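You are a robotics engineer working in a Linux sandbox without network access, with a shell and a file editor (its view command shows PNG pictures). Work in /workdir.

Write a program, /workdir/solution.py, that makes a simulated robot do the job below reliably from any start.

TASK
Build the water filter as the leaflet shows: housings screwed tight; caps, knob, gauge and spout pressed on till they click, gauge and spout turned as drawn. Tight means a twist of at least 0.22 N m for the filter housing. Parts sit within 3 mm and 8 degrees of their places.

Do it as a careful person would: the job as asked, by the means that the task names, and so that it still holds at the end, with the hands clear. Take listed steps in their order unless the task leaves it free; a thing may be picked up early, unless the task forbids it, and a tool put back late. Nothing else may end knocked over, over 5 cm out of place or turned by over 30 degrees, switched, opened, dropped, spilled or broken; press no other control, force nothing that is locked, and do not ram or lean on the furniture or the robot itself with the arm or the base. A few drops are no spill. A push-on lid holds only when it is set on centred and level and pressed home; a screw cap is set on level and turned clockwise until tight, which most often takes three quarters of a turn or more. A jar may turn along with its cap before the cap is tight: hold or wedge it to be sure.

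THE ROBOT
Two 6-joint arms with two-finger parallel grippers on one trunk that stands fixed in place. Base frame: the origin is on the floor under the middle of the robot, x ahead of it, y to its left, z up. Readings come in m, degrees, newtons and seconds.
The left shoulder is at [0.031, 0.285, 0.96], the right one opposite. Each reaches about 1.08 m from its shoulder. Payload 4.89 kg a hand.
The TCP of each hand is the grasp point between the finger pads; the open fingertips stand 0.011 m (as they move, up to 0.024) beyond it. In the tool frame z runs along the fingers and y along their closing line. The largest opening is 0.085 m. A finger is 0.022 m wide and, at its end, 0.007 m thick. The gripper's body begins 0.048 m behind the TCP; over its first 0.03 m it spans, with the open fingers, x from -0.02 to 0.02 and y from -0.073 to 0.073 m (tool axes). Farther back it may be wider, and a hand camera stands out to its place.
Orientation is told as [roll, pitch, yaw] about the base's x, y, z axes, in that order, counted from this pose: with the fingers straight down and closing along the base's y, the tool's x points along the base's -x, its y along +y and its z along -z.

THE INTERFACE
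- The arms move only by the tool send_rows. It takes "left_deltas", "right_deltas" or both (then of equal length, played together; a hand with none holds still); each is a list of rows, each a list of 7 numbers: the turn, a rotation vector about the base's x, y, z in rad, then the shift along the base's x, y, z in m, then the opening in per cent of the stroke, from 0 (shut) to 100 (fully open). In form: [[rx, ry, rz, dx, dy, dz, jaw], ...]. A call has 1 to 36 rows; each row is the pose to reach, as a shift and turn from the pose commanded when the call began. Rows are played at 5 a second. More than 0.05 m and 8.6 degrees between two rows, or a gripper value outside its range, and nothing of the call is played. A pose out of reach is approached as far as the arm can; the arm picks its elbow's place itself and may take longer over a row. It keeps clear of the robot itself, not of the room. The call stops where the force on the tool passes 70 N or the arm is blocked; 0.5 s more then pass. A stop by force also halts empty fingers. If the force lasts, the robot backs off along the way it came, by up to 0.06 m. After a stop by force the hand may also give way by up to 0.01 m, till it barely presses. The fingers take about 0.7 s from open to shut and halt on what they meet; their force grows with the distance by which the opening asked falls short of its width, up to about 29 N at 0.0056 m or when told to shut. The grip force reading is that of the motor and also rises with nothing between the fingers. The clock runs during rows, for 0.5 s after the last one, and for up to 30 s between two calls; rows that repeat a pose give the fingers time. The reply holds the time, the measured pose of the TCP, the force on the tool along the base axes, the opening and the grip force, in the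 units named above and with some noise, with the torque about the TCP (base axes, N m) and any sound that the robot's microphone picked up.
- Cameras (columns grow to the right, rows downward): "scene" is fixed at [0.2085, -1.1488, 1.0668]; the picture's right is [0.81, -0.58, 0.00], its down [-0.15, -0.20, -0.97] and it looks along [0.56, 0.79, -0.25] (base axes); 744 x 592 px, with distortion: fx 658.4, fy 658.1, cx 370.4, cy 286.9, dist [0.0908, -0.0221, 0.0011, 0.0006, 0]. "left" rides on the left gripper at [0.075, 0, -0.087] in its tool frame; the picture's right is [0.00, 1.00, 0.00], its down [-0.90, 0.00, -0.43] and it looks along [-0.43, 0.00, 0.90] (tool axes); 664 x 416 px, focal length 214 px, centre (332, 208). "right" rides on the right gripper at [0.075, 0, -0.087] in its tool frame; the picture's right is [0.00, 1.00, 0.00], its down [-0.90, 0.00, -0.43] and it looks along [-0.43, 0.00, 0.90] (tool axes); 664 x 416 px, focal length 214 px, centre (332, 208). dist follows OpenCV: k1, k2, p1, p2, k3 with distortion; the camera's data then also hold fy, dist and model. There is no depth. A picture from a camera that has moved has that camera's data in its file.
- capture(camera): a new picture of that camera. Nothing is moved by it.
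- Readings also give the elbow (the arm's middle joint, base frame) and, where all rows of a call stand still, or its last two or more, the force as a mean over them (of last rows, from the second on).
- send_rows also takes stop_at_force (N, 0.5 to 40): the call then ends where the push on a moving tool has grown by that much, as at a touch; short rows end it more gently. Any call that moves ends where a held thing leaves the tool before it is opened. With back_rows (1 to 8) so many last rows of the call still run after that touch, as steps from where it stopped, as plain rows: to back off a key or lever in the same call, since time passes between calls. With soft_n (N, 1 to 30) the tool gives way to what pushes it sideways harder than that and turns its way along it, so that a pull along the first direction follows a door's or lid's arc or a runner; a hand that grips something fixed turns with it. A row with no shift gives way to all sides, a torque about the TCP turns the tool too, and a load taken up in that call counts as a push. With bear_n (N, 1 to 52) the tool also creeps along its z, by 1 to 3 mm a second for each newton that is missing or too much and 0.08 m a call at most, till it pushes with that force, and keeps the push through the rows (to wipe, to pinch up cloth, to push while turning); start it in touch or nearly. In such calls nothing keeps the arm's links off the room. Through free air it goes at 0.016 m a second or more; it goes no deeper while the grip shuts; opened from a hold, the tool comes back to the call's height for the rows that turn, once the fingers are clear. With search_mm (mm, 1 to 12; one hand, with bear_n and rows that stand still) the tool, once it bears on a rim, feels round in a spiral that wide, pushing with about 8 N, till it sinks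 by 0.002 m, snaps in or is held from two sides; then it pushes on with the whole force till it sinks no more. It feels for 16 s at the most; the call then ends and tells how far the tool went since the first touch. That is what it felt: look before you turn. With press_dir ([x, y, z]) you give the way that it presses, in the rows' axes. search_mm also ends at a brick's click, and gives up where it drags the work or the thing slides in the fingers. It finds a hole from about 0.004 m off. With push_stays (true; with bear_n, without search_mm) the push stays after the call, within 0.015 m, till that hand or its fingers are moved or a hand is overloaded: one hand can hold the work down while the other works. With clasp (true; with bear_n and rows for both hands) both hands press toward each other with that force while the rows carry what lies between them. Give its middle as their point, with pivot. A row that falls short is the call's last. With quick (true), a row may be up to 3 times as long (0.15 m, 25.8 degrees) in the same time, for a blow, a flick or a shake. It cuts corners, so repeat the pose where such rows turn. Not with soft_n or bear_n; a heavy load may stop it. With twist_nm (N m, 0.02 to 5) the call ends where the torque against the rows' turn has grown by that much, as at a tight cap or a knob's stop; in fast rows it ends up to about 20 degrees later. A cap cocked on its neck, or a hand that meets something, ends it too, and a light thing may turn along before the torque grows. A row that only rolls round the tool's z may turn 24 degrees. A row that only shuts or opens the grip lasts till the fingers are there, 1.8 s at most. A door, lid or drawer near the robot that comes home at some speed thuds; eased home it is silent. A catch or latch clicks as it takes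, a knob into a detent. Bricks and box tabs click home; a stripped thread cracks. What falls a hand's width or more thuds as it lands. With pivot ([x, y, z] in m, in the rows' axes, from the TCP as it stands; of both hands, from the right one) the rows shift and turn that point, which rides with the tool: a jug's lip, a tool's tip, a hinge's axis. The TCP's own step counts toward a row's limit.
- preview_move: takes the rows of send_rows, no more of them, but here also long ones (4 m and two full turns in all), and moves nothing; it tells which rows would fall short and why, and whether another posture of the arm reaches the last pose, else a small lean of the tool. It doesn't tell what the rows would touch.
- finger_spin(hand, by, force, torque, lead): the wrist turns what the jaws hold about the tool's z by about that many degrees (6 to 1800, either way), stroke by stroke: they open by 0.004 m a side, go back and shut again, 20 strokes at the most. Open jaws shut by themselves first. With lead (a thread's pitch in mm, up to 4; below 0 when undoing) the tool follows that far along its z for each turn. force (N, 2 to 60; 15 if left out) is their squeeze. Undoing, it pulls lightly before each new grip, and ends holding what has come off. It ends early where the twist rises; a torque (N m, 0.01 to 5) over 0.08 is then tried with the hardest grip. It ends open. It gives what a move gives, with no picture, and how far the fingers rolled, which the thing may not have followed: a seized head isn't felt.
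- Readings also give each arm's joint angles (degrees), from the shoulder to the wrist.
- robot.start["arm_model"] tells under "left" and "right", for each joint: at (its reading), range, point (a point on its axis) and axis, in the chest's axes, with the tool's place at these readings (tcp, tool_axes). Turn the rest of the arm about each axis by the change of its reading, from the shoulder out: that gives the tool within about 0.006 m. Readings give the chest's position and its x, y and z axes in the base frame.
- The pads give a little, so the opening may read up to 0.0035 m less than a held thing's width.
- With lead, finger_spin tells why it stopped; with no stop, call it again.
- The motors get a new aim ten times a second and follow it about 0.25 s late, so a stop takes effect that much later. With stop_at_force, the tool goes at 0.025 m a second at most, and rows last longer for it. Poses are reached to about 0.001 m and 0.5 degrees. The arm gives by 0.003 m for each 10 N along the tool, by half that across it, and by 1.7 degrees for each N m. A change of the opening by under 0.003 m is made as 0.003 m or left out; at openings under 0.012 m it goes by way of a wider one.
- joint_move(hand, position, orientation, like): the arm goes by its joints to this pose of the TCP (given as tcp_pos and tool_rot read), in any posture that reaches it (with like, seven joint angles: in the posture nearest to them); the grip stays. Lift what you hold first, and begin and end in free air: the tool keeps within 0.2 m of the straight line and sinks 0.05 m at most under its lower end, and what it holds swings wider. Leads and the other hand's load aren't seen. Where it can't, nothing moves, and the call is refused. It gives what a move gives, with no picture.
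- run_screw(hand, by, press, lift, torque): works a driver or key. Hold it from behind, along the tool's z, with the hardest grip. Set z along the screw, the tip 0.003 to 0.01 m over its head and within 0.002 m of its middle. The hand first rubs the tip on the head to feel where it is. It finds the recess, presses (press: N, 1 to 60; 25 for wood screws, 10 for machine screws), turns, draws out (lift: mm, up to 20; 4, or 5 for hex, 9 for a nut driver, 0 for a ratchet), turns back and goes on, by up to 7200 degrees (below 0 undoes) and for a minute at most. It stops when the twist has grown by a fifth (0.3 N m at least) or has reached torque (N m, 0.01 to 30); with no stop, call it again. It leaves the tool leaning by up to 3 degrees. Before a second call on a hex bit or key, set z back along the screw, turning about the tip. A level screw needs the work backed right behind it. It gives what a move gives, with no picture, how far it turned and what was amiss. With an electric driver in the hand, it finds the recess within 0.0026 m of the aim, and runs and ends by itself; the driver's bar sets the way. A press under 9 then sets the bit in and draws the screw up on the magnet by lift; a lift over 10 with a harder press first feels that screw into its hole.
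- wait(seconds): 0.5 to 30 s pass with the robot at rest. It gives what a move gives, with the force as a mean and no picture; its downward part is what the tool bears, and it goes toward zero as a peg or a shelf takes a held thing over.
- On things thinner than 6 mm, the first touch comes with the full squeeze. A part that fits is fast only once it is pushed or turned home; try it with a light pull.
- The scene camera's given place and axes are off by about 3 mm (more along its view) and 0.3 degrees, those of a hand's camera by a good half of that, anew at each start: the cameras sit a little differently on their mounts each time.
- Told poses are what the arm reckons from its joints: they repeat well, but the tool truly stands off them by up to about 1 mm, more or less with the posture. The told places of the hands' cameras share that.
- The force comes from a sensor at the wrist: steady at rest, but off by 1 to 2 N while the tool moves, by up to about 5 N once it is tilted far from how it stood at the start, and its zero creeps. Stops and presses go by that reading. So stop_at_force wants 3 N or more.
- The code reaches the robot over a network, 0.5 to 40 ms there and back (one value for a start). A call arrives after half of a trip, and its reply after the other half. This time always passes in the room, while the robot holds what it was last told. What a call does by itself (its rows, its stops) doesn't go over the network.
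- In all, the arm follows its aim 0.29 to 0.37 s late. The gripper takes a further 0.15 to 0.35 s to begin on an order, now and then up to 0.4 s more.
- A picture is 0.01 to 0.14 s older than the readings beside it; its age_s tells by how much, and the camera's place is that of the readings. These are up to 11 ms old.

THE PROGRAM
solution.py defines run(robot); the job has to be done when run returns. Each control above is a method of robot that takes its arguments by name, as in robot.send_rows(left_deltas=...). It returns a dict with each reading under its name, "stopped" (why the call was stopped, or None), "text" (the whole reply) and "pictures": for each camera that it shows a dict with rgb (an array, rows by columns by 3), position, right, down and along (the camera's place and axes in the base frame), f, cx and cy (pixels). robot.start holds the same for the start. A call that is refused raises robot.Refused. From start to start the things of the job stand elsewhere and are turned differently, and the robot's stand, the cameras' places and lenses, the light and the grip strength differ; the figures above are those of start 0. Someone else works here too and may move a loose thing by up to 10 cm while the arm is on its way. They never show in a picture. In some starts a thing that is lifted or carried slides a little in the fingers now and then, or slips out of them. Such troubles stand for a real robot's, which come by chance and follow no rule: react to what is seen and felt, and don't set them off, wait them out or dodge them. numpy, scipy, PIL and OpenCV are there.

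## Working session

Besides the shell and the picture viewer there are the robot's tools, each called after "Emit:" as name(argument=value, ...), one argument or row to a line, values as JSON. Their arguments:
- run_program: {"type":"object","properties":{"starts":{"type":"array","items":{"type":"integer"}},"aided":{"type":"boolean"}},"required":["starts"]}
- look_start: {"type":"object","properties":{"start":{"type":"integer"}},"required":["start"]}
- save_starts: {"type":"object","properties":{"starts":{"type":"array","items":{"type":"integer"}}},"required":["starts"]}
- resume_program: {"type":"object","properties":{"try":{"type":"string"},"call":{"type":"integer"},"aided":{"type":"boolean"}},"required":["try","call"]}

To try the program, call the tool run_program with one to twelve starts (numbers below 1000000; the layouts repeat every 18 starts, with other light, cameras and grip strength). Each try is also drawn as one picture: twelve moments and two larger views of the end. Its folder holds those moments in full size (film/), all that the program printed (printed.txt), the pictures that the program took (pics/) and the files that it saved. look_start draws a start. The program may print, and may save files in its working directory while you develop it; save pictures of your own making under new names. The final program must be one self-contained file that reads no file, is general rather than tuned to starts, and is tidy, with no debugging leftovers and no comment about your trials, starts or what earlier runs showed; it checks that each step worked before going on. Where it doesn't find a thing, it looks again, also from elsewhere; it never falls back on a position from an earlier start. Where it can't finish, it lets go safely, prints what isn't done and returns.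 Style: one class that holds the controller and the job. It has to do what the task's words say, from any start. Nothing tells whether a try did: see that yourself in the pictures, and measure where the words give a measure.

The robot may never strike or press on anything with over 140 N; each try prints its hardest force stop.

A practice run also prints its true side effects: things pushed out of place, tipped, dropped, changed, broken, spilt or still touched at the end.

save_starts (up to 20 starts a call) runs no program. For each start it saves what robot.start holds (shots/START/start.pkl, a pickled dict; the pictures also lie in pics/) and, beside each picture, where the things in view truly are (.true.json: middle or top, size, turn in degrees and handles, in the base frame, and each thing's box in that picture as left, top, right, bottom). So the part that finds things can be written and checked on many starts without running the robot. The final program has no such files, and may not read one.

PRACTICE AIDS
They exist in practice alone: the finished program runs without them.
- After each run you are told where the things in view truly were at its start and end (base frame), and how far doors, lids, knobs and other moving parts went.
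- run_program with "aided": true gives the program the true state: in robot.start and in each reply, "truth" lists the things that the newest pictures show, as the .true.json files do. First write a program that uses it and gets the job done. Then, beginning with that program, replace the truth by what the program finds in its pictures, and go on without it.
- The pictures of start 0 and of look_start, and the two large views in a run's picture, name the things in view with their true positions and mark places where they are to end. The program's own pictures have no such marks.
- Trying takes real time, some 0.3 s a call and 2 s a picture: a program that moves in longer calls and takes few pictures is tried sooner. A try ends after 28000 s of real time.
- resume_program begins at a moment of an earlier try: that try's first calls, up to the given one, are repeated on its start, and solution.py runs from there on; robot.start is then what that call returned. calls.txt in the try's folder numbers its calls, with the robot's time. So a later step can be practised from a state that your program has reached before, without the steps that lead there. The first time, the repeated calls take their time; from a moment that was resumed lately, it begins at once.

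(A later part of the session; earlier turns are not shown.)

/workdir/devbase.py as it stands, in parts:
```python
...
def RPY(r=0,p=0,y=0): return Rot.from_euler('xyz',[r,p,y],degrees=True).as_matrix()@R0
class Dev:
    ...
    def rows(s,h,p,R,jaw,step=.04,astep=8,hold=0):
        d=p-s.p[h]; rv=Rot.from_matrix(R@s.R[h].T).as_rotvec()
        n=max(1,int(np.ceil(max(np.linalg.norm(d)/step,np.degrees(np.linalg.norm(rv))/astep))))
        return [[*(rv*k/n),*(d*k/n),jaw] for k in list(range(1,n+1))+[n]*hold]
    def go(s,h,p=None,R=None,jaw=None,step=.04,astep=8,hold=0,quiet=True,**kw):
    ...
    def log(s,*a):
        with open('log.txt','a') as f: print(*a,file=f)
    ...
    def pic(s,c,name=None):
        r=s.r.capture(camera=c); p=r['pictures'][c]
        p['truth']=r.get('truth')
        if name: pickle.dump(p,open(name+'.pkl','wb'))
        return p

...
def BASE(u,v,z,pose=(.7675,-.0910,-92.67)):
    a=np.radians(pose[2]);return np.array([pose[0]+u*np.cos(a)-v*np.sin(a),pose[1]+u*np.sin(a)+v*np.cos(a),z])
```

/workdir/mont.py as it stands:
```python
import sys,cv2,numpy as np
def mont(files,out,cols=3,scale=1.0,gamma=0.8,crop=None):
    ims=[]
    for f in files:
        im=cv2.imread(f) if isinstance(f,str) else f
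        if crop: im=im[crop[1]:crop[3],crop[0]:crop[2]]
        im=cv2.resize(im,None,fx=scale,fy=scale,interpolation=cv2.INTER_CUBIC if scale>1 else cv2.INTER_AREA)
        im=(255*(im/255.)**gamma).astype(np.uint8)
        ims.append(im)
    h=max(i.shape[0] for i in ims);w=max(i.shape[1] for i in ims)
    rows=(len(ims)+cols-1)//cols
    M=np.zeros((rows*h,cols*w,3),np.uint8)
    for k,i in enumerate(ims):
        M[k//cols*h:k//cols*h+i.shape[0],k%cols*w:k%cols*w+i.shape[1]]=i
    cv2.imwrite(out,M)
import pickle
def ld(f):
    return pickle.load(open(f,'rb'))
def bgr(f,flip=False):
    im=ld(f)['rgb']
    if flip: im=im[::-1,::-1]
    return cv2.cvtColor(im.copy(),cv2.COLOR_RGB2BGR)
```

```bash
cd /workdir; for r in runs/013* runs/014* runs/015*; do echo $r; grep -v "keys {'stopped': None}" $r/log.txt | cut -c1-330; done
```

```text
runs/013*
runs/014_start0
wall 23:07:00
calib [ 7.6813e+02 -9.1770e+01 -9.2740e+01  1.5000e+00  3.4000e-01  2.5100e+00
  2.0000e-02 -3.0000e-02  1.1000e-01] 0.18606802927679297
== cap
go [ 0.7462 -0.4343  0.7474] {} | t 19.5 p [0.7464, -0.4337, 0.7473] r [0.0, -0.2, 4.8] F [0.0, 0.4, -0.1] T [-0.05, -0.01, 0.02] w 0.0215 29.4 |  []
go [ 0.7462 -0.4343  0.8074] {} | t 20.6 p [0.7463, -0.4337, 0.807] r [0.0, -0.1, 4.8] F [0.3, 0.3, -0.6] T [-0.06, 0.06, 0.01] w 0.0215 29.8 |  []
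go [0.7329 0.0501 0.7794] {} | t 25.0 p [0.7331, 0.0501, 0.7791] r [-0.2, -0.1, -2.5] F [0.3, 0.7, -0.1] T [-0.1, 0.02, 0.02] w 0.0215 28.4 |  []
slide | t 27.0 p [0.7328, 0.0507, 0.7679] r [-0.2, -0.1, -2.4] F [-1.6, 1.1, 1.5] T [-0.06, 0.05, 0.0] w 0.0215 28.7 |  []
step | t 28.3 p [0.7327, 0.0507, 0.7674] r [-0.2, -0.1, -2.5] F [-1.0, 0.9, 3.1] T [-0.09, 0.04, 0.0] w 0.0215 28.8 |  []
step | t 29.6 p [0.7325, 0.0508, 0.7673] r [-0.1, -0.2, -2.5] F [-1.8, 0.8, 5.3] T [-0.12, 0.0, 0.0] w 0.0215 28.7 |  []
step | t 30.9 p [0.7326, 0.0509, 0.7671] r [-0.2, -0.2, -2.5] F [-2.3, 0.5, 7.2] T [-0.15, 0.02, -0.01] w 0.0215 28.6 |  []
step | t 32.2 p [0.7323, 0.0507, 0.7661] r [-0.1, -0.2, -2.5] F [-5.1, 0.7, 10.6] T [-0.15, 0.09, -0.01] w 0.0215 28.3 |  ['heard: snap']
      keys {'stopped': None, 'heard': 'snap'}
step | t 33.5 p [0.7322, 0.0507, 0.766] r [-0.1, -0.1, -2.4] F [-5.5, 0.4, 11.5] T [-0.14, 0.12, -0.01] w 0.0215 28.8 |  []
step | t 34.9 p [0.7322, 0.0508, 0.7659] r [-0.1, -0.2, -2.4] F [-6.7, -0.2, 15.4] T [-0.16, 0.11, 0.03] w 0.0215 28.5 |  []
step | t 36.2 p [0.7322, 0.0508, 0.7658] r [-0.2, -0.2, -2.4] F [-6.9, -0.4, 17.5] T [-0.22, 0.17, 0.03] w 0.0215 28.5 |  []
step | t 37.5 p [0.7322, 0.0508, 0.7657] r [-0.1, -0.2, -2.4] F [-7.4, -1.0, 19.3] T [-0.18, 0.18, 0.01] w 0.0215 28.9 |  []
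step | t 38.8 p [0.7324, 0.0509, 0.7649] r [-0.1, -0.2, -2.4] F [-7.3, -1.4, 21.5] T [-0.17, 0.23, 0.01] w 0.0215 29.3 |  []
foot 0.7365009663736641
wait | t 39.8 p [0.7325, 0.0509, 0.7648] r [-0.1, -0.3, -2.4] F [-7.4, -1.0, 21.3] T [-0.22, 0.18, 0.0] w 0.0215 29.3 |  []
open | t 41.8 p [0.7325, 0.0506, 0.7637] r [-0.1, -0.2, -2.5] F [0.4, 0.4, -0.2] T [-0.05, 0.06, 0.02] w 0.0344 0.1 |  []
   truth [('drain cap', [0.732, 0.05, 0.747], [0.022, 0.022, 0.017], -2.0, 0), ('drain cap', [0.647, -0.594, 0.719], [0.022, 0.022, 0.017], -175.0, 0)]
== knob
go [ 0.7416 -0.3814  0.752 ] {} | t 49.3 p [0.7415, -0.3813, 0.7431] r [0.0, 0.2, 4.6] F [0.7, 1.9, 2.5] T [-0.09, 0.02, 0.03] w 0.0296 28.9 |  []
go [ 0.7416 -0.3814  0.812 ] {} | t 50.4 p [0.742, -0.3815, 0.8018] r [-0.1, 0.3, 4.5] F [0.4, 0.0, -0.9] T [0.0, 0.04, 0.01] w 0.0296 29.1 |  []
go [ 0.7226 -0.1637  0.784 ] {} | t 53.5 p [0.7228, -0.1643, 0.7738] r [0.2, 0.3, -2.9] F [0.3, 0.3, -0.4] T [-0.03, 0.03, 0.01] w 0.0296 28.7 |  []
bear | t 56.2 p [0.7226, -0.1633, 0.7623] r [0.1, 0.0, -2.9] F [-10.2, -0.3, 28.1] T [-0.17, 0.14, -0.02] w 0.0296 28.9 |  ['heard: snap']
      keys {'stopped': None, 'heard': 'snap'}
foot 0.729323877035735
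wait | t 57.2 p [0.7226, -0.1633, 0.7623] r [0.1, 0.0, -2.9] F [-10.3, 0.0, 28.3] T [-0.21, 0.14, -0.01] w 0.0296 29.1 |  []
open | t 60.0 p [0.7226, -0.1634, 0.7624] r [0.1, 0.0, -2.9] F [0.5, 0.4, 0.0] T [-0.05, 0.06, 0.04] w 0.0411 0.1 |  []
== gauge
go [ 0.7368 -0.3235  0.7515] {} | t 65.9 p [0.7375, -0.3234, 0.7428] r [0.0, -0.1, 4.9] F [0.2, 1.2, 6.5] T [0.02, 0.08, 0.01] w 0.0337 28.5 |  []
go [ 0.7368 -0.3235  0.8115] {} | t 67.0 p [0.7371, -0.3237, 0.7999] r [-0.1, 0.1, 4.9] F [0.2, 0.5, -1.0] T [-0.06, 0.02, 0.0] w 0.0337 29.0 |  []
go [0.7309 0.0091 0.7835] {} | t 71.4 p [0.731, 0.0089, 0.7719] r [0.2, 0.1, -92.4] F [0.2, 0.5, 0.2] T [-0.06, 0.02, 0.02] w 0.0337 28.8 |  []
search | t 75.0 p [0.7305, 0.0095, 0.762] r [0.1, 0.1, -92.8] F [0.2, 0.9, 1.9] T [-0.08, 0.13, 0.0] w 0.0337 28.9 | stopped in row 2 (right hand): it sank and bears again, or i ['the right tool went since the first touch: [-0.0007, 0.0004, -0.0096]']
      keys {'stopped': 'stopped in row 2 (right hand): it sank and bears again, or is held from two sides; the commanded pose is now the measured one', 'the right tool went since the first touch': [-0.0007, 0.0004, -0.0096], 'stopped in row 2 (right hand)': 'it sank and bears again, or is held from two sides; the commanded pose 
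time: 75.0
left_tcp_pos: [0.4998, 0.4001, 0.9999]
left_tool_rot: [0.0, 0.1, -0.1]
left_force: [-0.1, -0.1, 0.5]
left_mean force: [0.17, 0.2, 0.37]
left_wrist_torque: [0.02, -0.03, 0.0]
left_gripper_width: 0.0851
left_grip_force: 0.0
left_joint angles: [-15.1, -6.2, 0.0, 117.2, 110.9, 90.1, -15.2]
left_elbow: [0.018, 0.401, 1.3828]
right_tcp_pos: [0.7305, 0.0095, 0.762]
right_tool_rot: [0.1, 0.1, -92.8]
right_force: [0.2, 0.9, 1.9]
right_mean force: [-2.23, 0.1, 8.48]
right_wrist_torque: [-0.08, 0.13, 0.0]
right_gripper_width: 0.0337
right_grip_force: 28.9
right_joint angles: [22.9, 54.9, 0.0, 65.9, 121.0, 89.9, 115.8]
right_elbow: [0.3769, -0.2778, 1.205]
right joints allow a turn about the tool's z of: [60.0, -290.0]
the right tool went since the first touch: [-0.0007, 0.0004, -0.0096]
chest position: [0.0002, -0.0, 0.96]
chest axes: [[1.0, 0.0, 0.0001], [0.0, 1.0, 0.0], [-0.0001, 0.0, 
foot 0.7294614077663921
wait | t 76.0 p [0.7305, 0.0095, 0.762] r [0.1, 0.1, -92.9] F [0.6, 0.8, 0.5] T [-0.09, 0.07, -0.01] w 0.0337 28.5 |  []
open | t 77.5 p [0.7306, 0.0096, 0.7609] r [0.1, 0.1, -92.9] F [0.8, 0.2, -0.2] T [-0.04, 0.09, 0.0] w 0.0459 0.1 |  ['heard: snap']
      keys {'stopped': None, 'heard': 'snap'}
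wall 23:10:07
runs/014_start18
wall 23:07:02
calib [ 7.6831e+02 -9.1500e+01 -9.2440e+01 -5.5000e-01  1.5000e+00 -7.5000e+00
 -6.0000e-02 -2.5000e-01 -2.0000e-01] 0.32682162771561923
== tray
go [ 0.8194 -0.441   0.7501] {} | t 20.6 p [0.8192, -0.4404, 0.75] r [0.1, -22.1, 95.0] F [-0.8, 0.7, -1.8] T [-0.02, -0.11, -0.05] w 0.0684 0.1 |  []
go [ 0.8194 -0.441   0.7501] {} | t 22.8 p [0.8192, -0.4404, 0.7502] r [0.1, -22.1, 95.0] F [-0.7, 0.9, -1.8] T [-0.03, -0.11, -0.05] w 0.0541 35.0 |  []
go [ 0.7332 -0.2328  0.7651] {'stop_at_force': 4} | t 31.1 p [0.733, -0.2321, 0.7752] r [0.1, -21.9, 87.3] F [-1.8, 1.2, -1.4] T [-0.1, -0.19, -0.09] w 0.0541 34.9 | stopped in row 4 (right hand): the force on the tool changed []
   truth [('drip tray', [0.732, -0.225, 0.749], [0.054, 0.054, 0.022], -3.0, 0)]
== spout
go [ 0.8095 -0.3215  0.8236] {} | t 46.6 p [0.8093, -0.3221, 0.8237] r [0.1, 0.2, 95.2] F [-1.7, 0.0, -0.4] T [-0.02, 0.13, 0.01] w 0.0109 35.0 |  []
go [ 0.8095 -0.3215  0.8736] {} | t 47.7 p [0.8097, -0.3219, 0.8737] r [-0.2, 0.2, 95.2] F [-0.1, -0.3, -1.4] T [0.04, 0.0, -0.02] w 0.0109 34.5 |  []
go [ 0.8085 -0.2283  0.8626] {} | t 52.1 p [0.8089, -0.2284, 0.8628] r [-0.3, -0.1, -2.6] F [0.2, 0.3, -0.9] T [-0.03, 0.02, 0.0] w 0.0109 34.5 |  []
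slide | t 54.2 p [0.8111, -0.2285, 0.8601] r [-0.3, -0.7, -2.6] F [-1.0, -0.4, 29.6] T [-0.07, 0.05, 0.0] w 0.0109 35.4 |  []
step | t 55.5 p [0.8113, -0.2287, 0.86] r [-0.3, -0.9, -2.6] F [-0.7, 0.1, 32.0] T [-0.04, -0.04, 0.0] w 0.0109 35.2 |  []
foot 0.75537934929067
wait | t 56.5 p [0.8113, -0.2287, 0.86] r [-0.3, -0.9, -2.6] F [-0.6, -0.2, 32.0] T [-0.01, -0.04, 0.01] w 0.0109 34.5 |  []
open | t 58.9 p [0.8118, -0.2291, 0.86] r [-0.2, -0.7, -2.6] F [-1.1, 0.0, -0.4] T [-0.01, -0.14, -0.01] w 0.0224 0.1 |  []
wall 23:09:13
runs/014_start36
wall 23:07:03
cap at [ 0.6211174  -0.67257526]
every row is in reach
go [ 0.6317 -0.6726  0.7721] {} | t 6.4 p [0.6321, -0.6719, 0.7726] r [-0.2, 40.1, -0.3] F [-0.6, 0.3, 0.1] T [-0.13, -0.09, 0.03] w 0.0451 0.0 |  []
go [ 0.6317 -0.6726  0.7361] {} | t 7.4 p [0.6314, -0.672, 0.7361] r [-0.2, 40.1, -0.4] F [0.0, 0.3, -0.1] T [-0.11, 0.0, 0.05] w 0.0451 0.0 |  []
go [ 0.6317 -0.6726  0.7361] {} | t 9.1 p [0.6315, -0.672, 0.736] r [-0.2, 40.1, -0.4] F [0.1, 0.4, -0.3] T [-0.13, 0.02, 0.06] w 0.0216 37.8 |  []
go [ 0.6086 -0.6726  0.7715] {} | t 13.0 p [0.6086, -0.6724, 0.7719] r [0.1, -50.1, 0.0] F [-0.2, -1.4, 0.6] T [0.2, 0.04, 0.17] w 0.0216 38.1 |  []
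go [ 0.6086 -0.6726  0.7275] {'stop_at_force': 4} | t 15.6 p [0.6081, -0.6722, 0.734] r [0.0, -50.1, 0.0] F [0.2, -0.5, 1.6] T [0.13, 0.01, 0.1] w 0.0216 37.5 | stopped in row 6 (right hand): the force on the tool changed []
centre z 0.7234589043741584
every row is in reach
go [ 0.6317 -0.6726  0.7736] {} | t 21.5 p [0.6319, -0.6725, 0.774] r [0.0, 40.0, 0.1] F [-0.2, 0.7, 0.0] T [-0.17, -0.03, 0.07] w 0.0456 0.1 |  []
go [ 0.6317 -0.6726  0.7376] {} | t 22.6 p [0.632, -0.6726, 0.7378] r [0.1, 40.0, 0.1] F [-0.2, 0.8, 0.4] T [-0.18, -0.07, 0.1] w 0.0456 0.0 |  []
go [ 0.6317 -0.6726  0.7376] {} | t 24.2 p [0.6321, -0.6727, 0.7377] r [0.1, 40.0, 0.1] F [-0.1, 0.6, 0.9] T [-0.18, -0.05, 0.08] w 0.0208 37.3 |  []
go [ 0.6086 -0.6726  0.77  ] {} | t 28.1 p [0.6091, -0.6727, 0.7701] r [0.3, -49.9, 0.0] F [0.3, -0.8, 1.1] T [0.16, 0.13, 0.13] w 0.0208 37.6 |  []
go [ 0.6086 -0.6726  0.726 ] {'stop_at_force': 4} | t 29.6 p [0.6079, -0.6726, 0.7396] r [0.5, -50.0, -0.3] F [-0.2, -1.1, 0.5] T [0.17, 0.04, 0.15] w 0.0 30.7 | stopped in row 1 (right hand): the held thing left the tool; []
centre z 0.7290589043741584
wall 23:08:18
runs/015*grep: runs/013*/log.txt: No such file or directory
grep: runs/015*/log.txt: No such file or directory
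```

```bash
cd /workdir; python -c "
from mont import *
r='runs/014_start36/'
mont([bgr(r+n+'.pkl') for n in ['cap0','held0','put0','held1','put1']]+[bgr(r+'sc0.pkl')[300:560,200:600]],'v/a.png',3,0.8,0.6)
r='runs/014_start18/'
mont([bgr(r+n+'.pkl') for n in ['tray_look','sp_a','sp_b','sp_c','sp_up','spout_over','spout_after','end']],'v/b.png',2,1,0.6)
"
```

```text
(no output)
```

View /workdir/v/a.png

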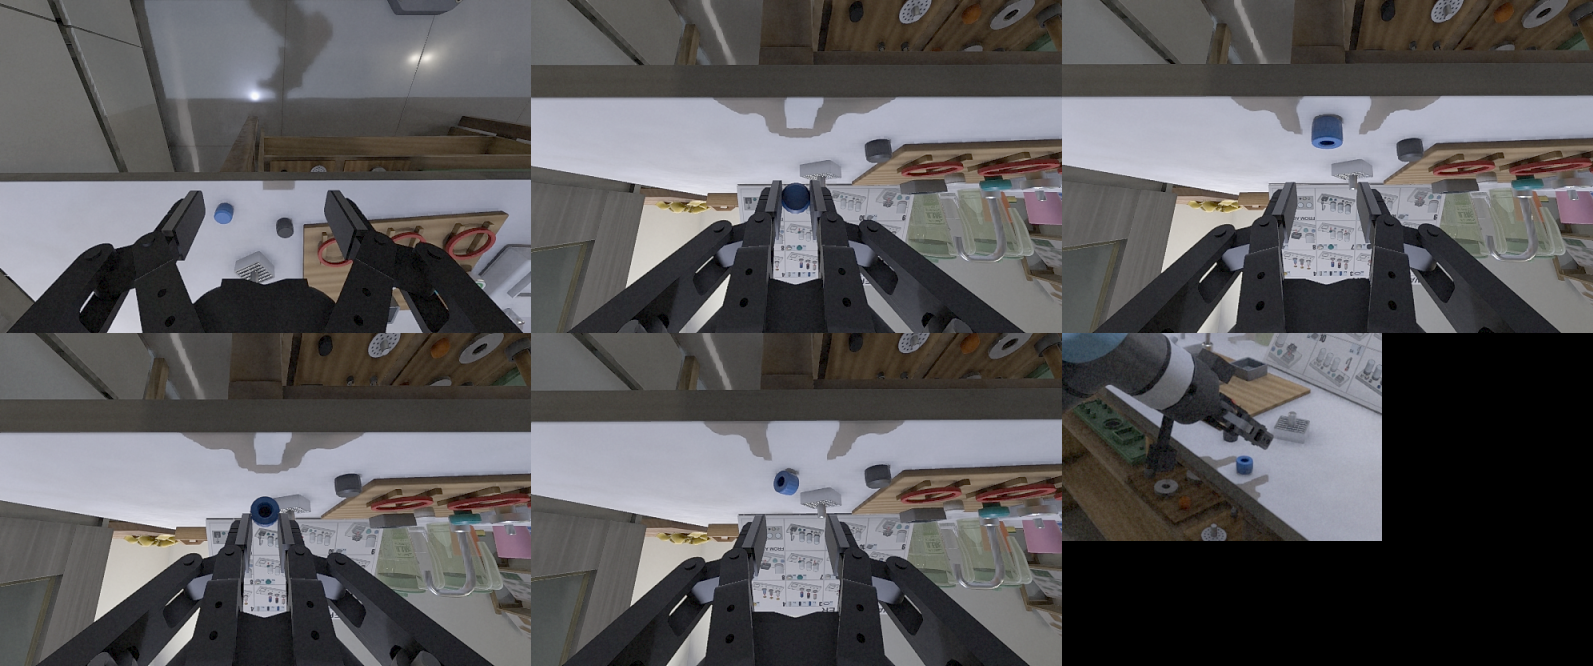

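View /workdir/v/b.png

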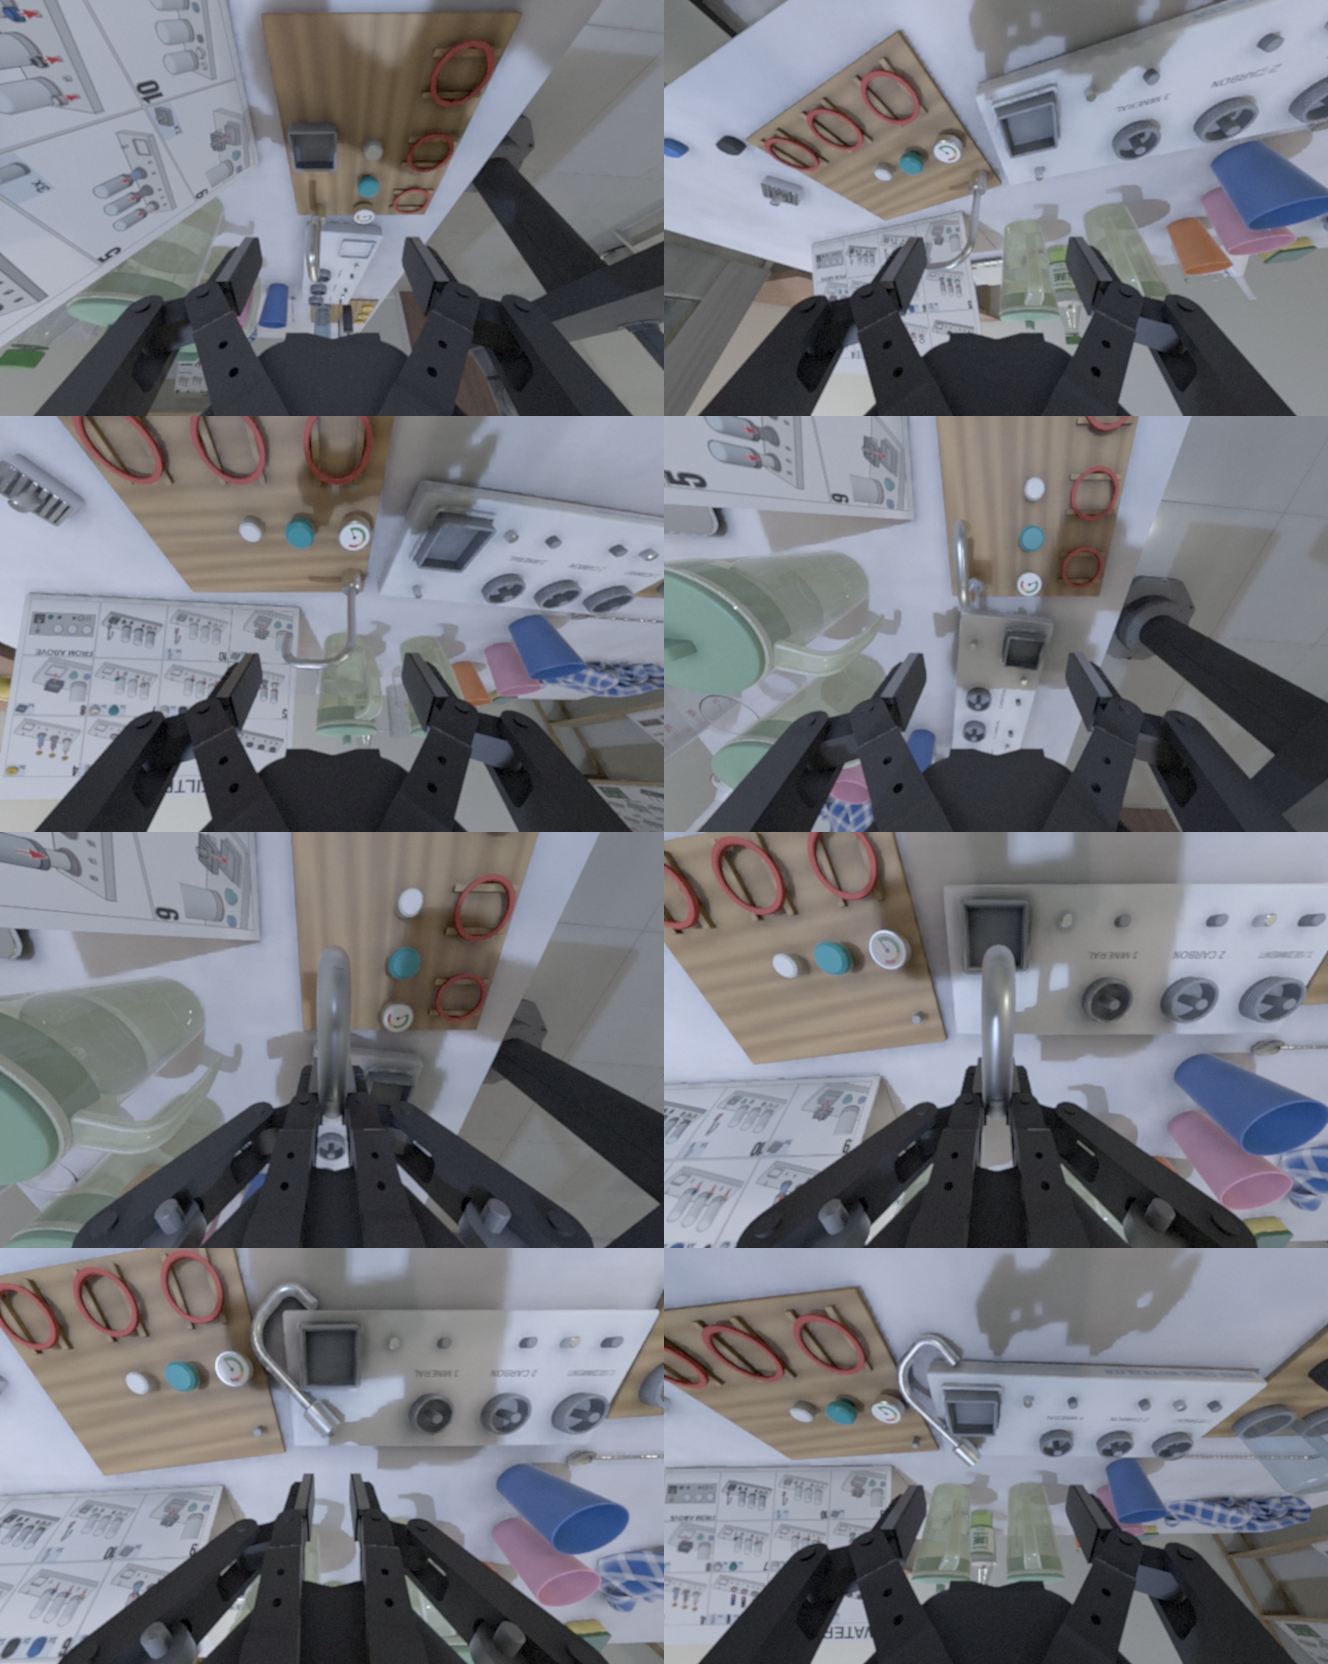

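```bash
cd /workdir; python -c "
from mont import *
r='runs/014_start36/'
a=bgr(r+'sc1.pkl')[400:520,330:490];b=bgr(r+'put1.pkl')[150:230,280:390];c=bgr(r+'put0.pkl')[125:205,280:390];d=bgr(r+'held1.pkl')[190:270,280:390]
mont([cv2.resize(x,(660,480),interpolation=cv2.INTER_CUBIC) for x in (a,b,c,d)],'v/a.png',2,1,0.6)
"; ls runs; ls runs/014_start36/pics | head -20; cat runs/014_start36/pics/$(ls runs/014_start36/pics | grep json | sed -n 4p) | head -40; for r in runs/010* runs/011*; do echo $r; tail -n 32 $r/log.txt | cut -c1-220; done
```

```text
002_start15
003_start0
004_start0
005_start12
005_start9
006_start0
007_start0
008_start0
009_start0
010_start0
011_start0
012_start0
014_start0
014_start18
014_start36
000_left.json
000_left.png
000_right.json
000_right.png
000_scene.json
000_scene.png
003_right.json
003_right.png
012_right.json
012_right.png
018_right.json
018_right.png
019_scene.json
019_scene.png
027_right.json
027_right.png
033_right.json
033_right.png
034_scene.json
034_scene.png
{"position": [0.4756, -0.6202, 0.8868], "right": [-0.0009, 1.0, 0.001], "down": [0.9025, 0.0003, 0.4307], "along": [0.4307, 0.0013, -0.9025], "f": 213.8, "cx": 332.0, "cy": 208.0, "age_s": 0.112}runs/010_start0
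go [0.8021 0.0488 0.8316] {'bear_n': 5, 'twist_nm': 0.3} | t 192.2 p [0.8023, 0.0485, 0.8296] r [0.5, 0.4, -25.1] F [-1.1, 0.1, 4.4] T [0.0, 0.06, 0.05] w 0.054 28.1 |  []
   truth [('filter housing', [0.802, 0.048, 0.8], [0.054, 0.054, 0.104], 66.0, 0)]
   truth [('water filter base', [0.767, -0.091, 0.736], [0.36, 0.14, 0.052], -93.0, 0)]
go [0.8023 0.0485 0.8296] {'bear_n': 5, 'twist_nm': 0.3} | t 193.7 p [0.8022, 0.0486, 0.8293] r [0.3, 0.2, -55.0] F [-2.4, 0.0, 5.7] T [0.28, -0.14, 0.04] w 0.054 28.6 |  []
   truth [('filter housing', [0.802, 0.048, 0.8], [0.054, 0.054, 0.104], 36.0, 0)]
   truth [('water filter base', [0.767, -0.091, 0.736], [0.36, 0.14, 0.052], -93.0, 0)]
go [0.8022 0.0486 0.8293] {'bear_n': 5, 'twist_nm': 0.3} | t 195.2 p [0.8023, 0.0488, 0.8288] r [0.1, -0.2, -85.0] F [-2.9, 1.4, 4.7] T [-0.03, -0.33, 0.04] w 0.054 28.1 |  []
   truth [('filter housing', [0.802, 0.047, 0.8], [0.054, 0.054, 0.104], 6.0, 0)]
   truth [('water filter base', [0.767, -0.091, 0.736], [0.36, 0.14, 0.052], -93.0, 0)]
go [0.8023 0.0488 0.8288] {'bear_n': 5, 'twist_nm': 0.3} | t 196.9 p [0.8024, 0.0488, 0.8286] r [0.1, -0.2, -115.1] F [-2.9, 1.6, 4.8] T [-0.16, -0.22, 0.03] w 0.054 29.2 |  []
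   truth [('filter housing', [0.802, 0.047, 0.799], [0.054, 0.054, 0.104], -24.0, 0)]
   truth [('water filter base', [0.767, -0.091, 0.736], [0.36, 0.14, 0.052], -93.0, 0)]
go [0.8024 0.0488 0.8286] {'bear_n': 5, 'twist_nm': 0.3} | t 198.4 p [0.8023, 0.0487, 0.8283] r [0.0, 0.1, -144.7] F [-3.0, 1.8, 5.5] T [-0.33, -0.12, 0.04] w 0.054 28.7 |  []
   truth [('filter housing', [0.802, 0.047, 0.799], [0.054, 0.054, 0.104], -54.0, 0)]
   truth [('water filter base', [0.767, -0.091, 0.736], [0.36, 0.14, 0.052], -93.0, 0)]
go [0.8023 0.0487 0.8283] {} | t 204.8 p [0.8021, 0.0489, 0.8261] r [-0.5, -0.1, 4.7] F [0.0, 0.4, 0.4] T [-0.05, 0.0, 0.02] w 0.054 28.8 |  []
go [0.8023 0.0487 0.8283] {'bear_n': 5, 'twist_nm': 0.3} | t 206.3 p [0.8022, 0.0489, 0.8259] r [-0.5, -0.1, -25.0] F [-0.9, 0.3, 4.1] T [0.0, 0.0, 0.03] w 0.054 29.0 |  []
   truth [('filter housing', [0.802, 0.047, 0.799], [0.054, 0.054, 0.104], -83.0, 0)]
   truth [('water filter base', [0.767, -0.091, 0.736], [0.36, 0.14, 0.052], -93.0, 0)]
go [0.8022 0.0489 0.8259] {'bear_n': 5, 'twist_nm': 0.3} | t 207.8 p [0.8023, 0.0488, 0.8255] r [-0.6, -0.1, -55.0] F [-0.6, 0.9, 4.4] T [-0.24, 0.15, 0.04] w 0.054 28.5 |  []
   truth [('filter housing', [0.802, 0.047, 0.799], [0.054, 0.054, 0.104], -113.0, 0)]
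   truth [('water filter base', [0.767, -0.091, 0.736], [0.36, 0.14, 0.052], -93.0, 0)]
go [0.8023 0.0488 0.8255] {'bear_n': 5, 'twist_nm': 0.3} | t 209.3 p [0.8023, 0.0487, 0.8253] r [-0.3, 0.1, -85.2] F [1.3, 0.3, 4.9] T [-0.19, 0.52, 0.04] w 0.054 28.8 |  []
   truth [('filter housing', [0.802, 0.047, 0.798], [0.054, 0.054, 0.104], -143.0, 0)]
   truth [('water filter base', [0.767, -0.091, 0.736], [0.36, 0.14, 0.052], -93.0, 0)]
go [0.8023 0.0487 0.8253] {'bear_n': 5, 'twist_nm': 0.3} | t 210.9 p [0.8022, 0.0488, 0.8251] r [0.1, 0.0, -114.8] F [0.8, -0.1, 4.6] T [-0.01, 0.32, 0.03] w 0.054 27.8 |  []
   truth [('filter housing', [0.802, 0.048, 0.798], [0.054, 0.054, 0.104], -173.0, 0)]
   truth [('water filter base', [0.767, -0.091, 0.736], [0.36, 0.14, 0.052], -93.0, 0)]
go [0.8022 0.0488 0.8251] {'bear_n': 5, 'twist_nm': 0.3} | t 212.4 p [0.8023, 0.0488, 0.8249] r [0.1, 0.0, -145.2] F [0.0, -0.1, 6.6] T [0.2, 0.23, 0.04] w 0.054 28.3 |  []
   truth [('filter housing', [0.802, 0.048, 0.798], [0.054, 0.054, 0.104], 157.0, 0)]
   truth [('water filter base', [0.767, -0.091, 0.736], [0.36, 0.14, 0.052], -93.0, 0)]
 | t 213.9 p [0.8023, 0.0488, 0.8249] r [0.1, 0.0, -145.2] F [-0.3, -0.3, 6.6] T [0.23, 0.19, 0.05] w 0.054 28.4 |  []
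runs/011_start0
go [0.8024 0.0488 0.8298] {} | t 222.8 p [0.8024, 0.0486, 0.8276] r [0.6, 0.1, 5.0] F [0.3, 0.0, -0.1] T [-0.02, 0.02, 0.01] w 0.054 28.8 |  []
-45 | t 225.5 p [0.8022, 0.0483, 0.8273] r [0.4, 0.1, -45.1] F [-0.8, 0.6, 3.0] T [-0.06, 0.04, 0.04] w 0.054 28.3 |  []
-95 | t 228.2 p [0.802, 0.0484, 0.8269] r [0.3, 0.0, -94.9] F [-2.6, -1.4, 3.5] T [0.07, 0.0, 0.04] w 0.054 28.6 |  []
-145 | t 230.9 p [0.8021, 0.049, 0.8265] r [0.3, 0.0, -144.9] F [0.5, -1.0, 3.4] T [0.12, 0.06, 0.04] w 0.054 28.7 |  []
go [0.8024 0.0488 0.8298] {} | t 239.8 p [0.8024, 0.0484, 0.8278] r [0.3, -0.1, 5.0] F [-0.3, 0.4, 0.0] T [-0.21, -0.12, 0.03] w 0.054 28.3 |  []
-45 | t 242.6 p [0.8023, 0.0483, 0.8273] r [0.3, -0.1, -44.8] F [-2.1, 0.7, 4.9] T [-0.47, 0.26, 0.0] w 0.054 28.8 |  []
-95 | t 245.3 p [0.8024, 0.0486, 0.8271] r [0.1, -0.1, -95.2] F [-0.8, -2.2, 3.9] T [-0.14, 0.32, 0.04] w 0.054 29.0 |  []
-145 | t 248.2 p [0.8023, 0.0487, 0.8267] r [0.1, 0.0, -145.1] F [-1.3, -2.3, 2.5] T [-0.01, -0.08, 0.01] w 0.054 28.8 |  []
go [0.8024 0.0488 0.8298] {} | t 257.5 p [0.8026, 0.0488, 0.8288] r [0.1, 0.1, 5.1] F [-0.4, 0.8, 3.8] T [-0.06, 0.06, 0.01] w 0.054 29.0 |  []
-45 | t 260.2 p [0.8027, 0.0484, 0.8283] r [0.0, 0.1, -44.9] F [-0.5, -1.6, 2.2] T [-0.25, 0.0, 0.04] w 0.054 28.6 |  []
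-95 | t 261.8 p [0.8026, 0.0484, 0.8281] r [0.0, 0.1, -61.2] F [-0.7, -0.3, 2.0] T [0.0, 0.12, -0.28] w 0.054 28.2 | stopped in row 6 (left hand): the torque grew by the amount  []
 | t 263.3 p [0.8026, 0.0484, 0.8281] r [0.0, 0.1, -60.6] F [-0.5, 0.6, 0.1] T [-0.04, -0.18, -0.15] w 0.054 28.2 |  []
   truth [('filter housing', [0.802, 0.048, 0.795], [0.054, 0.054, 0.104], 152.0, 0)]
   truth [('water filter base', [0.767, -0.091, 0.736], [0.36, 0.14, 0.052], -93.0, 0)]
 | t 265.3 p [0.8026, 0.0484, 0.8281] r [0.0, 0.1, -61.9] F [0.3, -0.2, 0.6] T [-0.02, 0.08, 0.35] w 0.054 29.3 |  []
 | t 267.2 p [0.8026, 0.0484, 0.8281] r [0.0, 0.1, -63.7] F [0.7, -0.1, 0.5] T [-0.11, 0.0, 0.52] w 0.054 28.8 |  []
 | t 269.1 p [0.8026, 0.0484, 0.8281] r [-0.1, 0.1, -65.4] F [1.0, 0.0, 0.4] T [-0.07, 0.09, 0.57] w 0.054 28.4 |  []
   truth [('filter housing', [0.802, 0.048, 0.795], [0.054, 0.054, 0.104], 148.0, 0)]
   truth [('water filter base', [0.767, -0.091, 0.736], [0.36, 0.14, 0.052], -93.0, 0)]
```

View /workdir/v/a.png

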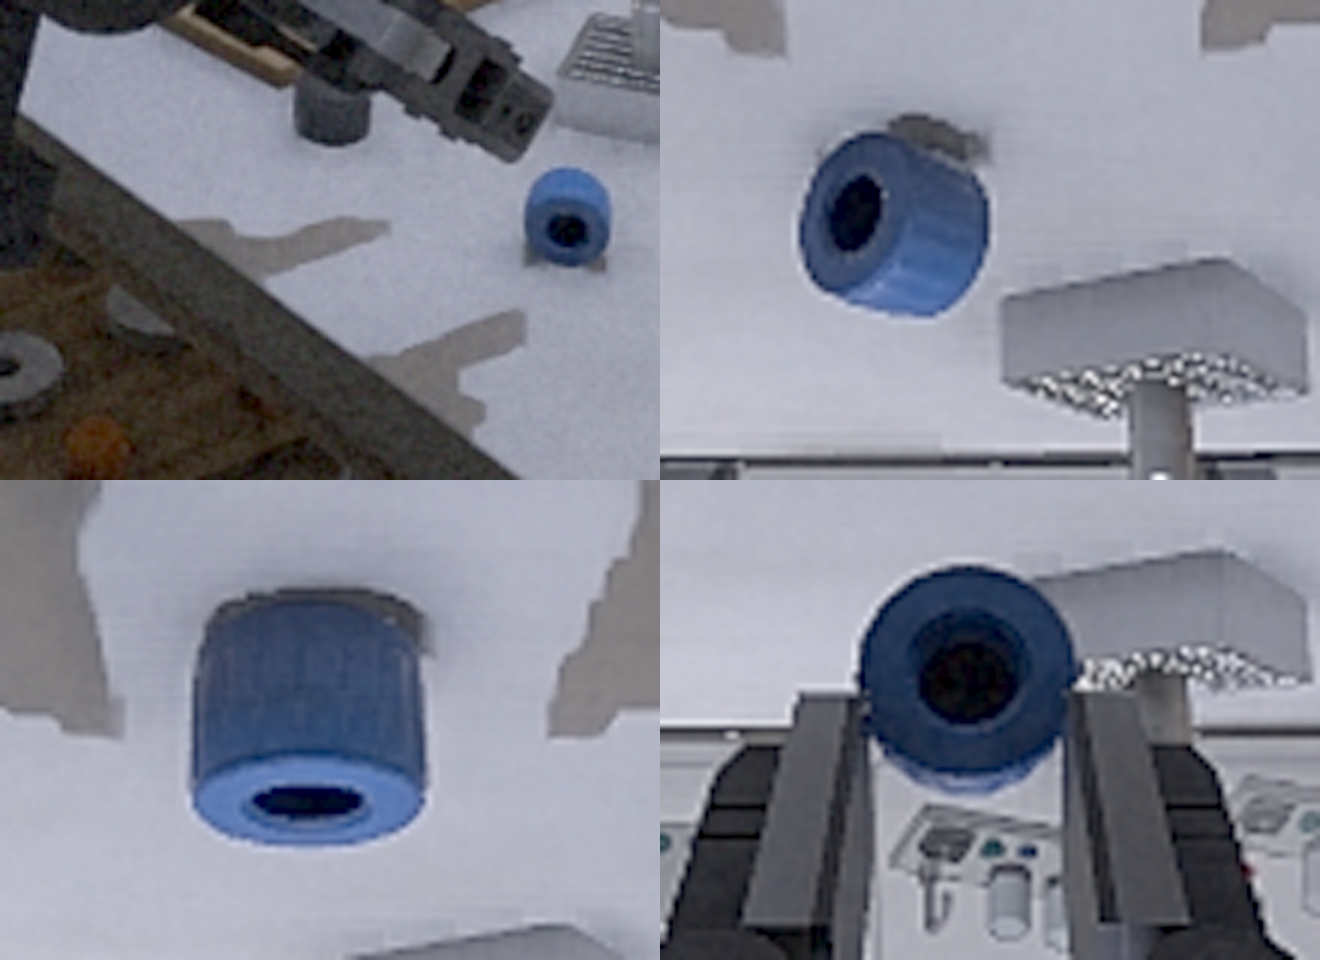

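```bash
cd /workdir; cat > e1.py <<'EOF'
def run(robot):
    d=Dev(robot)
    T={}
    for t in robot.start['truth']: T.setdefault(t['name'],[]).append(t)
    pickle.dump(robot.start['truth'],open('truth.pkl','wb'))
    d.log('wall',time.strftime('%H:%M:%S'))
    def both(pl,Rl,pr_,Rr):
        a=d.rows('left',pl,Rl,100);b=d.rows('right',pr_,Rr,100);n=max(len(a),len(b));a+=[a[-1]]*(n-len(a));b+=[b[-1]]*(n-len(b))
        d.last=robot.send_rows(left_deltas=[[float(x) for x in r] for r in a],right_deltas=[[float(x) for x in r] for r in b])
        d.p['left'],d.R['left'],d.p['right'],d.R['right']=pl,Rl,pr_,Rr
    R=RPY(0,-10,0)
    def tcp(x,y): return np.array([x,y,.985])-R@np.array([.075,0,-.087])
    L=[(.56,.42),(.69,.36),(.69,.20),(.56,.17),(.56,.3)];Rr=[(.56,-.66),(.69,-.58),(.56,-.42),(.69,-.32),(.62,-.12)]
    for k,(a,b) in enumerate(zip(L,Rr)):
        both(tcp(*a),R,tcp(*b),R)
        if k<4: d.pic('left','sl%d'%k)
        d.pic('right','sr%d'%k)
    B=T['water filter base'][0];pose=(*B['centre'][:2],B['yaw'])
    h='right';d.go('left',[.5,.42,1.0],RPY())
    for k,y in enumerate((-60,20,100)):
        d.go(h,BASE(.03,-.03,.84,pose),RPY(0,0,y),hold=1);d.pic(h,'cr%d'%k)
    S=sorted(T['seal ring'],key=lambda t:-t['centre'][1]);a=np.radians(S[0]['yaw']);o=np.array(S[1]['centre'][:2])
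    def brd(x,y,z): return np.array([o[0]+x*np.cos(a)-y*np.sin(a),o[1]+x*np.sin(a)+y*np.cos(a),z])
    yw=S[0]['yaw']
    d.go(h,brd(0,.1,.88),RPY(0,0,yw))
    d.go(h,brd(.072,.106,.795),hold=1);d.pic(h,'gauge')
    d.go(h,brd(.072,.047,.795),hold=1);d.pic(h,'knob')
    d.go(h,brd(.072,-.005,.79),hold=1);d.pic(h,'wcap')
    d.go(h,brd(-.025,0,.795),RPY(0,0,yw+90),hold=1);d.pic(h,'seal')
    d.go(h,brd(.144,-.045,.80),RPY(0,-22,yw+90),hold=1);d.pic(h,'tray')
    d.go(h,brd(.07,0,.89),RPY(0,-10,yw+45),hold=1);d.pic(h,'spout0')
    d.go(h,brd(.09,.1,.89),RPY(0,-25,yw),hold=1);d.pic(h,'spout1')
    d.go(h,brd(.144,.1,.89),RPY(0,0,yw+90),hold=1);d.pic(h,'spout2')
    c=T['drip grid'][0]['centre'];d.go(h,[c[0],c[1],.89],RPY(0,0,0),hold=1);d.pic(h,'grid0');d.go(h,[c[0],c[1],.80],hold=1);d.pic(h,'grid1')
    c=[t for t in T['drain cap'] if np.linalg.norm(np.array(t['centre'][:2])-brd(.072,-.005,0)[:2])>.02][0]['centre']
    d.go(h,[c[0],c[1],.80],hold=1);d.pic(h,'kcap')
    d.go(h,[.6,-.5,.95]);h='left'
    for k,y in enumerate((-110,-30,50)):
        d.go(h,BASE(-.13,-.04,.84,pose),RPY(0,0,y),hold=1);d.pic(h,'cl%d'%k)
    d.go(h,d.p[h]+[-.05,0,.06],RPY(0,-10,-10))
    c=T['filter housing'][1]['centre'];d.go(h,[c[0],c[1],.90],hold=1);d.pic(h,'hous0');d.go(h,[c[0]-.005,c[1],.855],hold=1);d.pic(h,'hous1')
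    c=T['sediment cartridge'][0]['centre'];d.go(h,[c[0]-.005,c[1],.85],hold=1);d.pic(h,'cart')
    c=T['centring ring'][1]['centre'];d.go(h,[c[0]-.02,c[1],.85]);d.go(h,[c[0]-.012,c[1],.80],RPY(0,-15,0),hold=1);d.pic(h,'ring')
    d.log('wall',time.strftime('%H:%M:%S'))
EOF
cat devbase.py e1.py > solution.py
```

```text
(no output)
```

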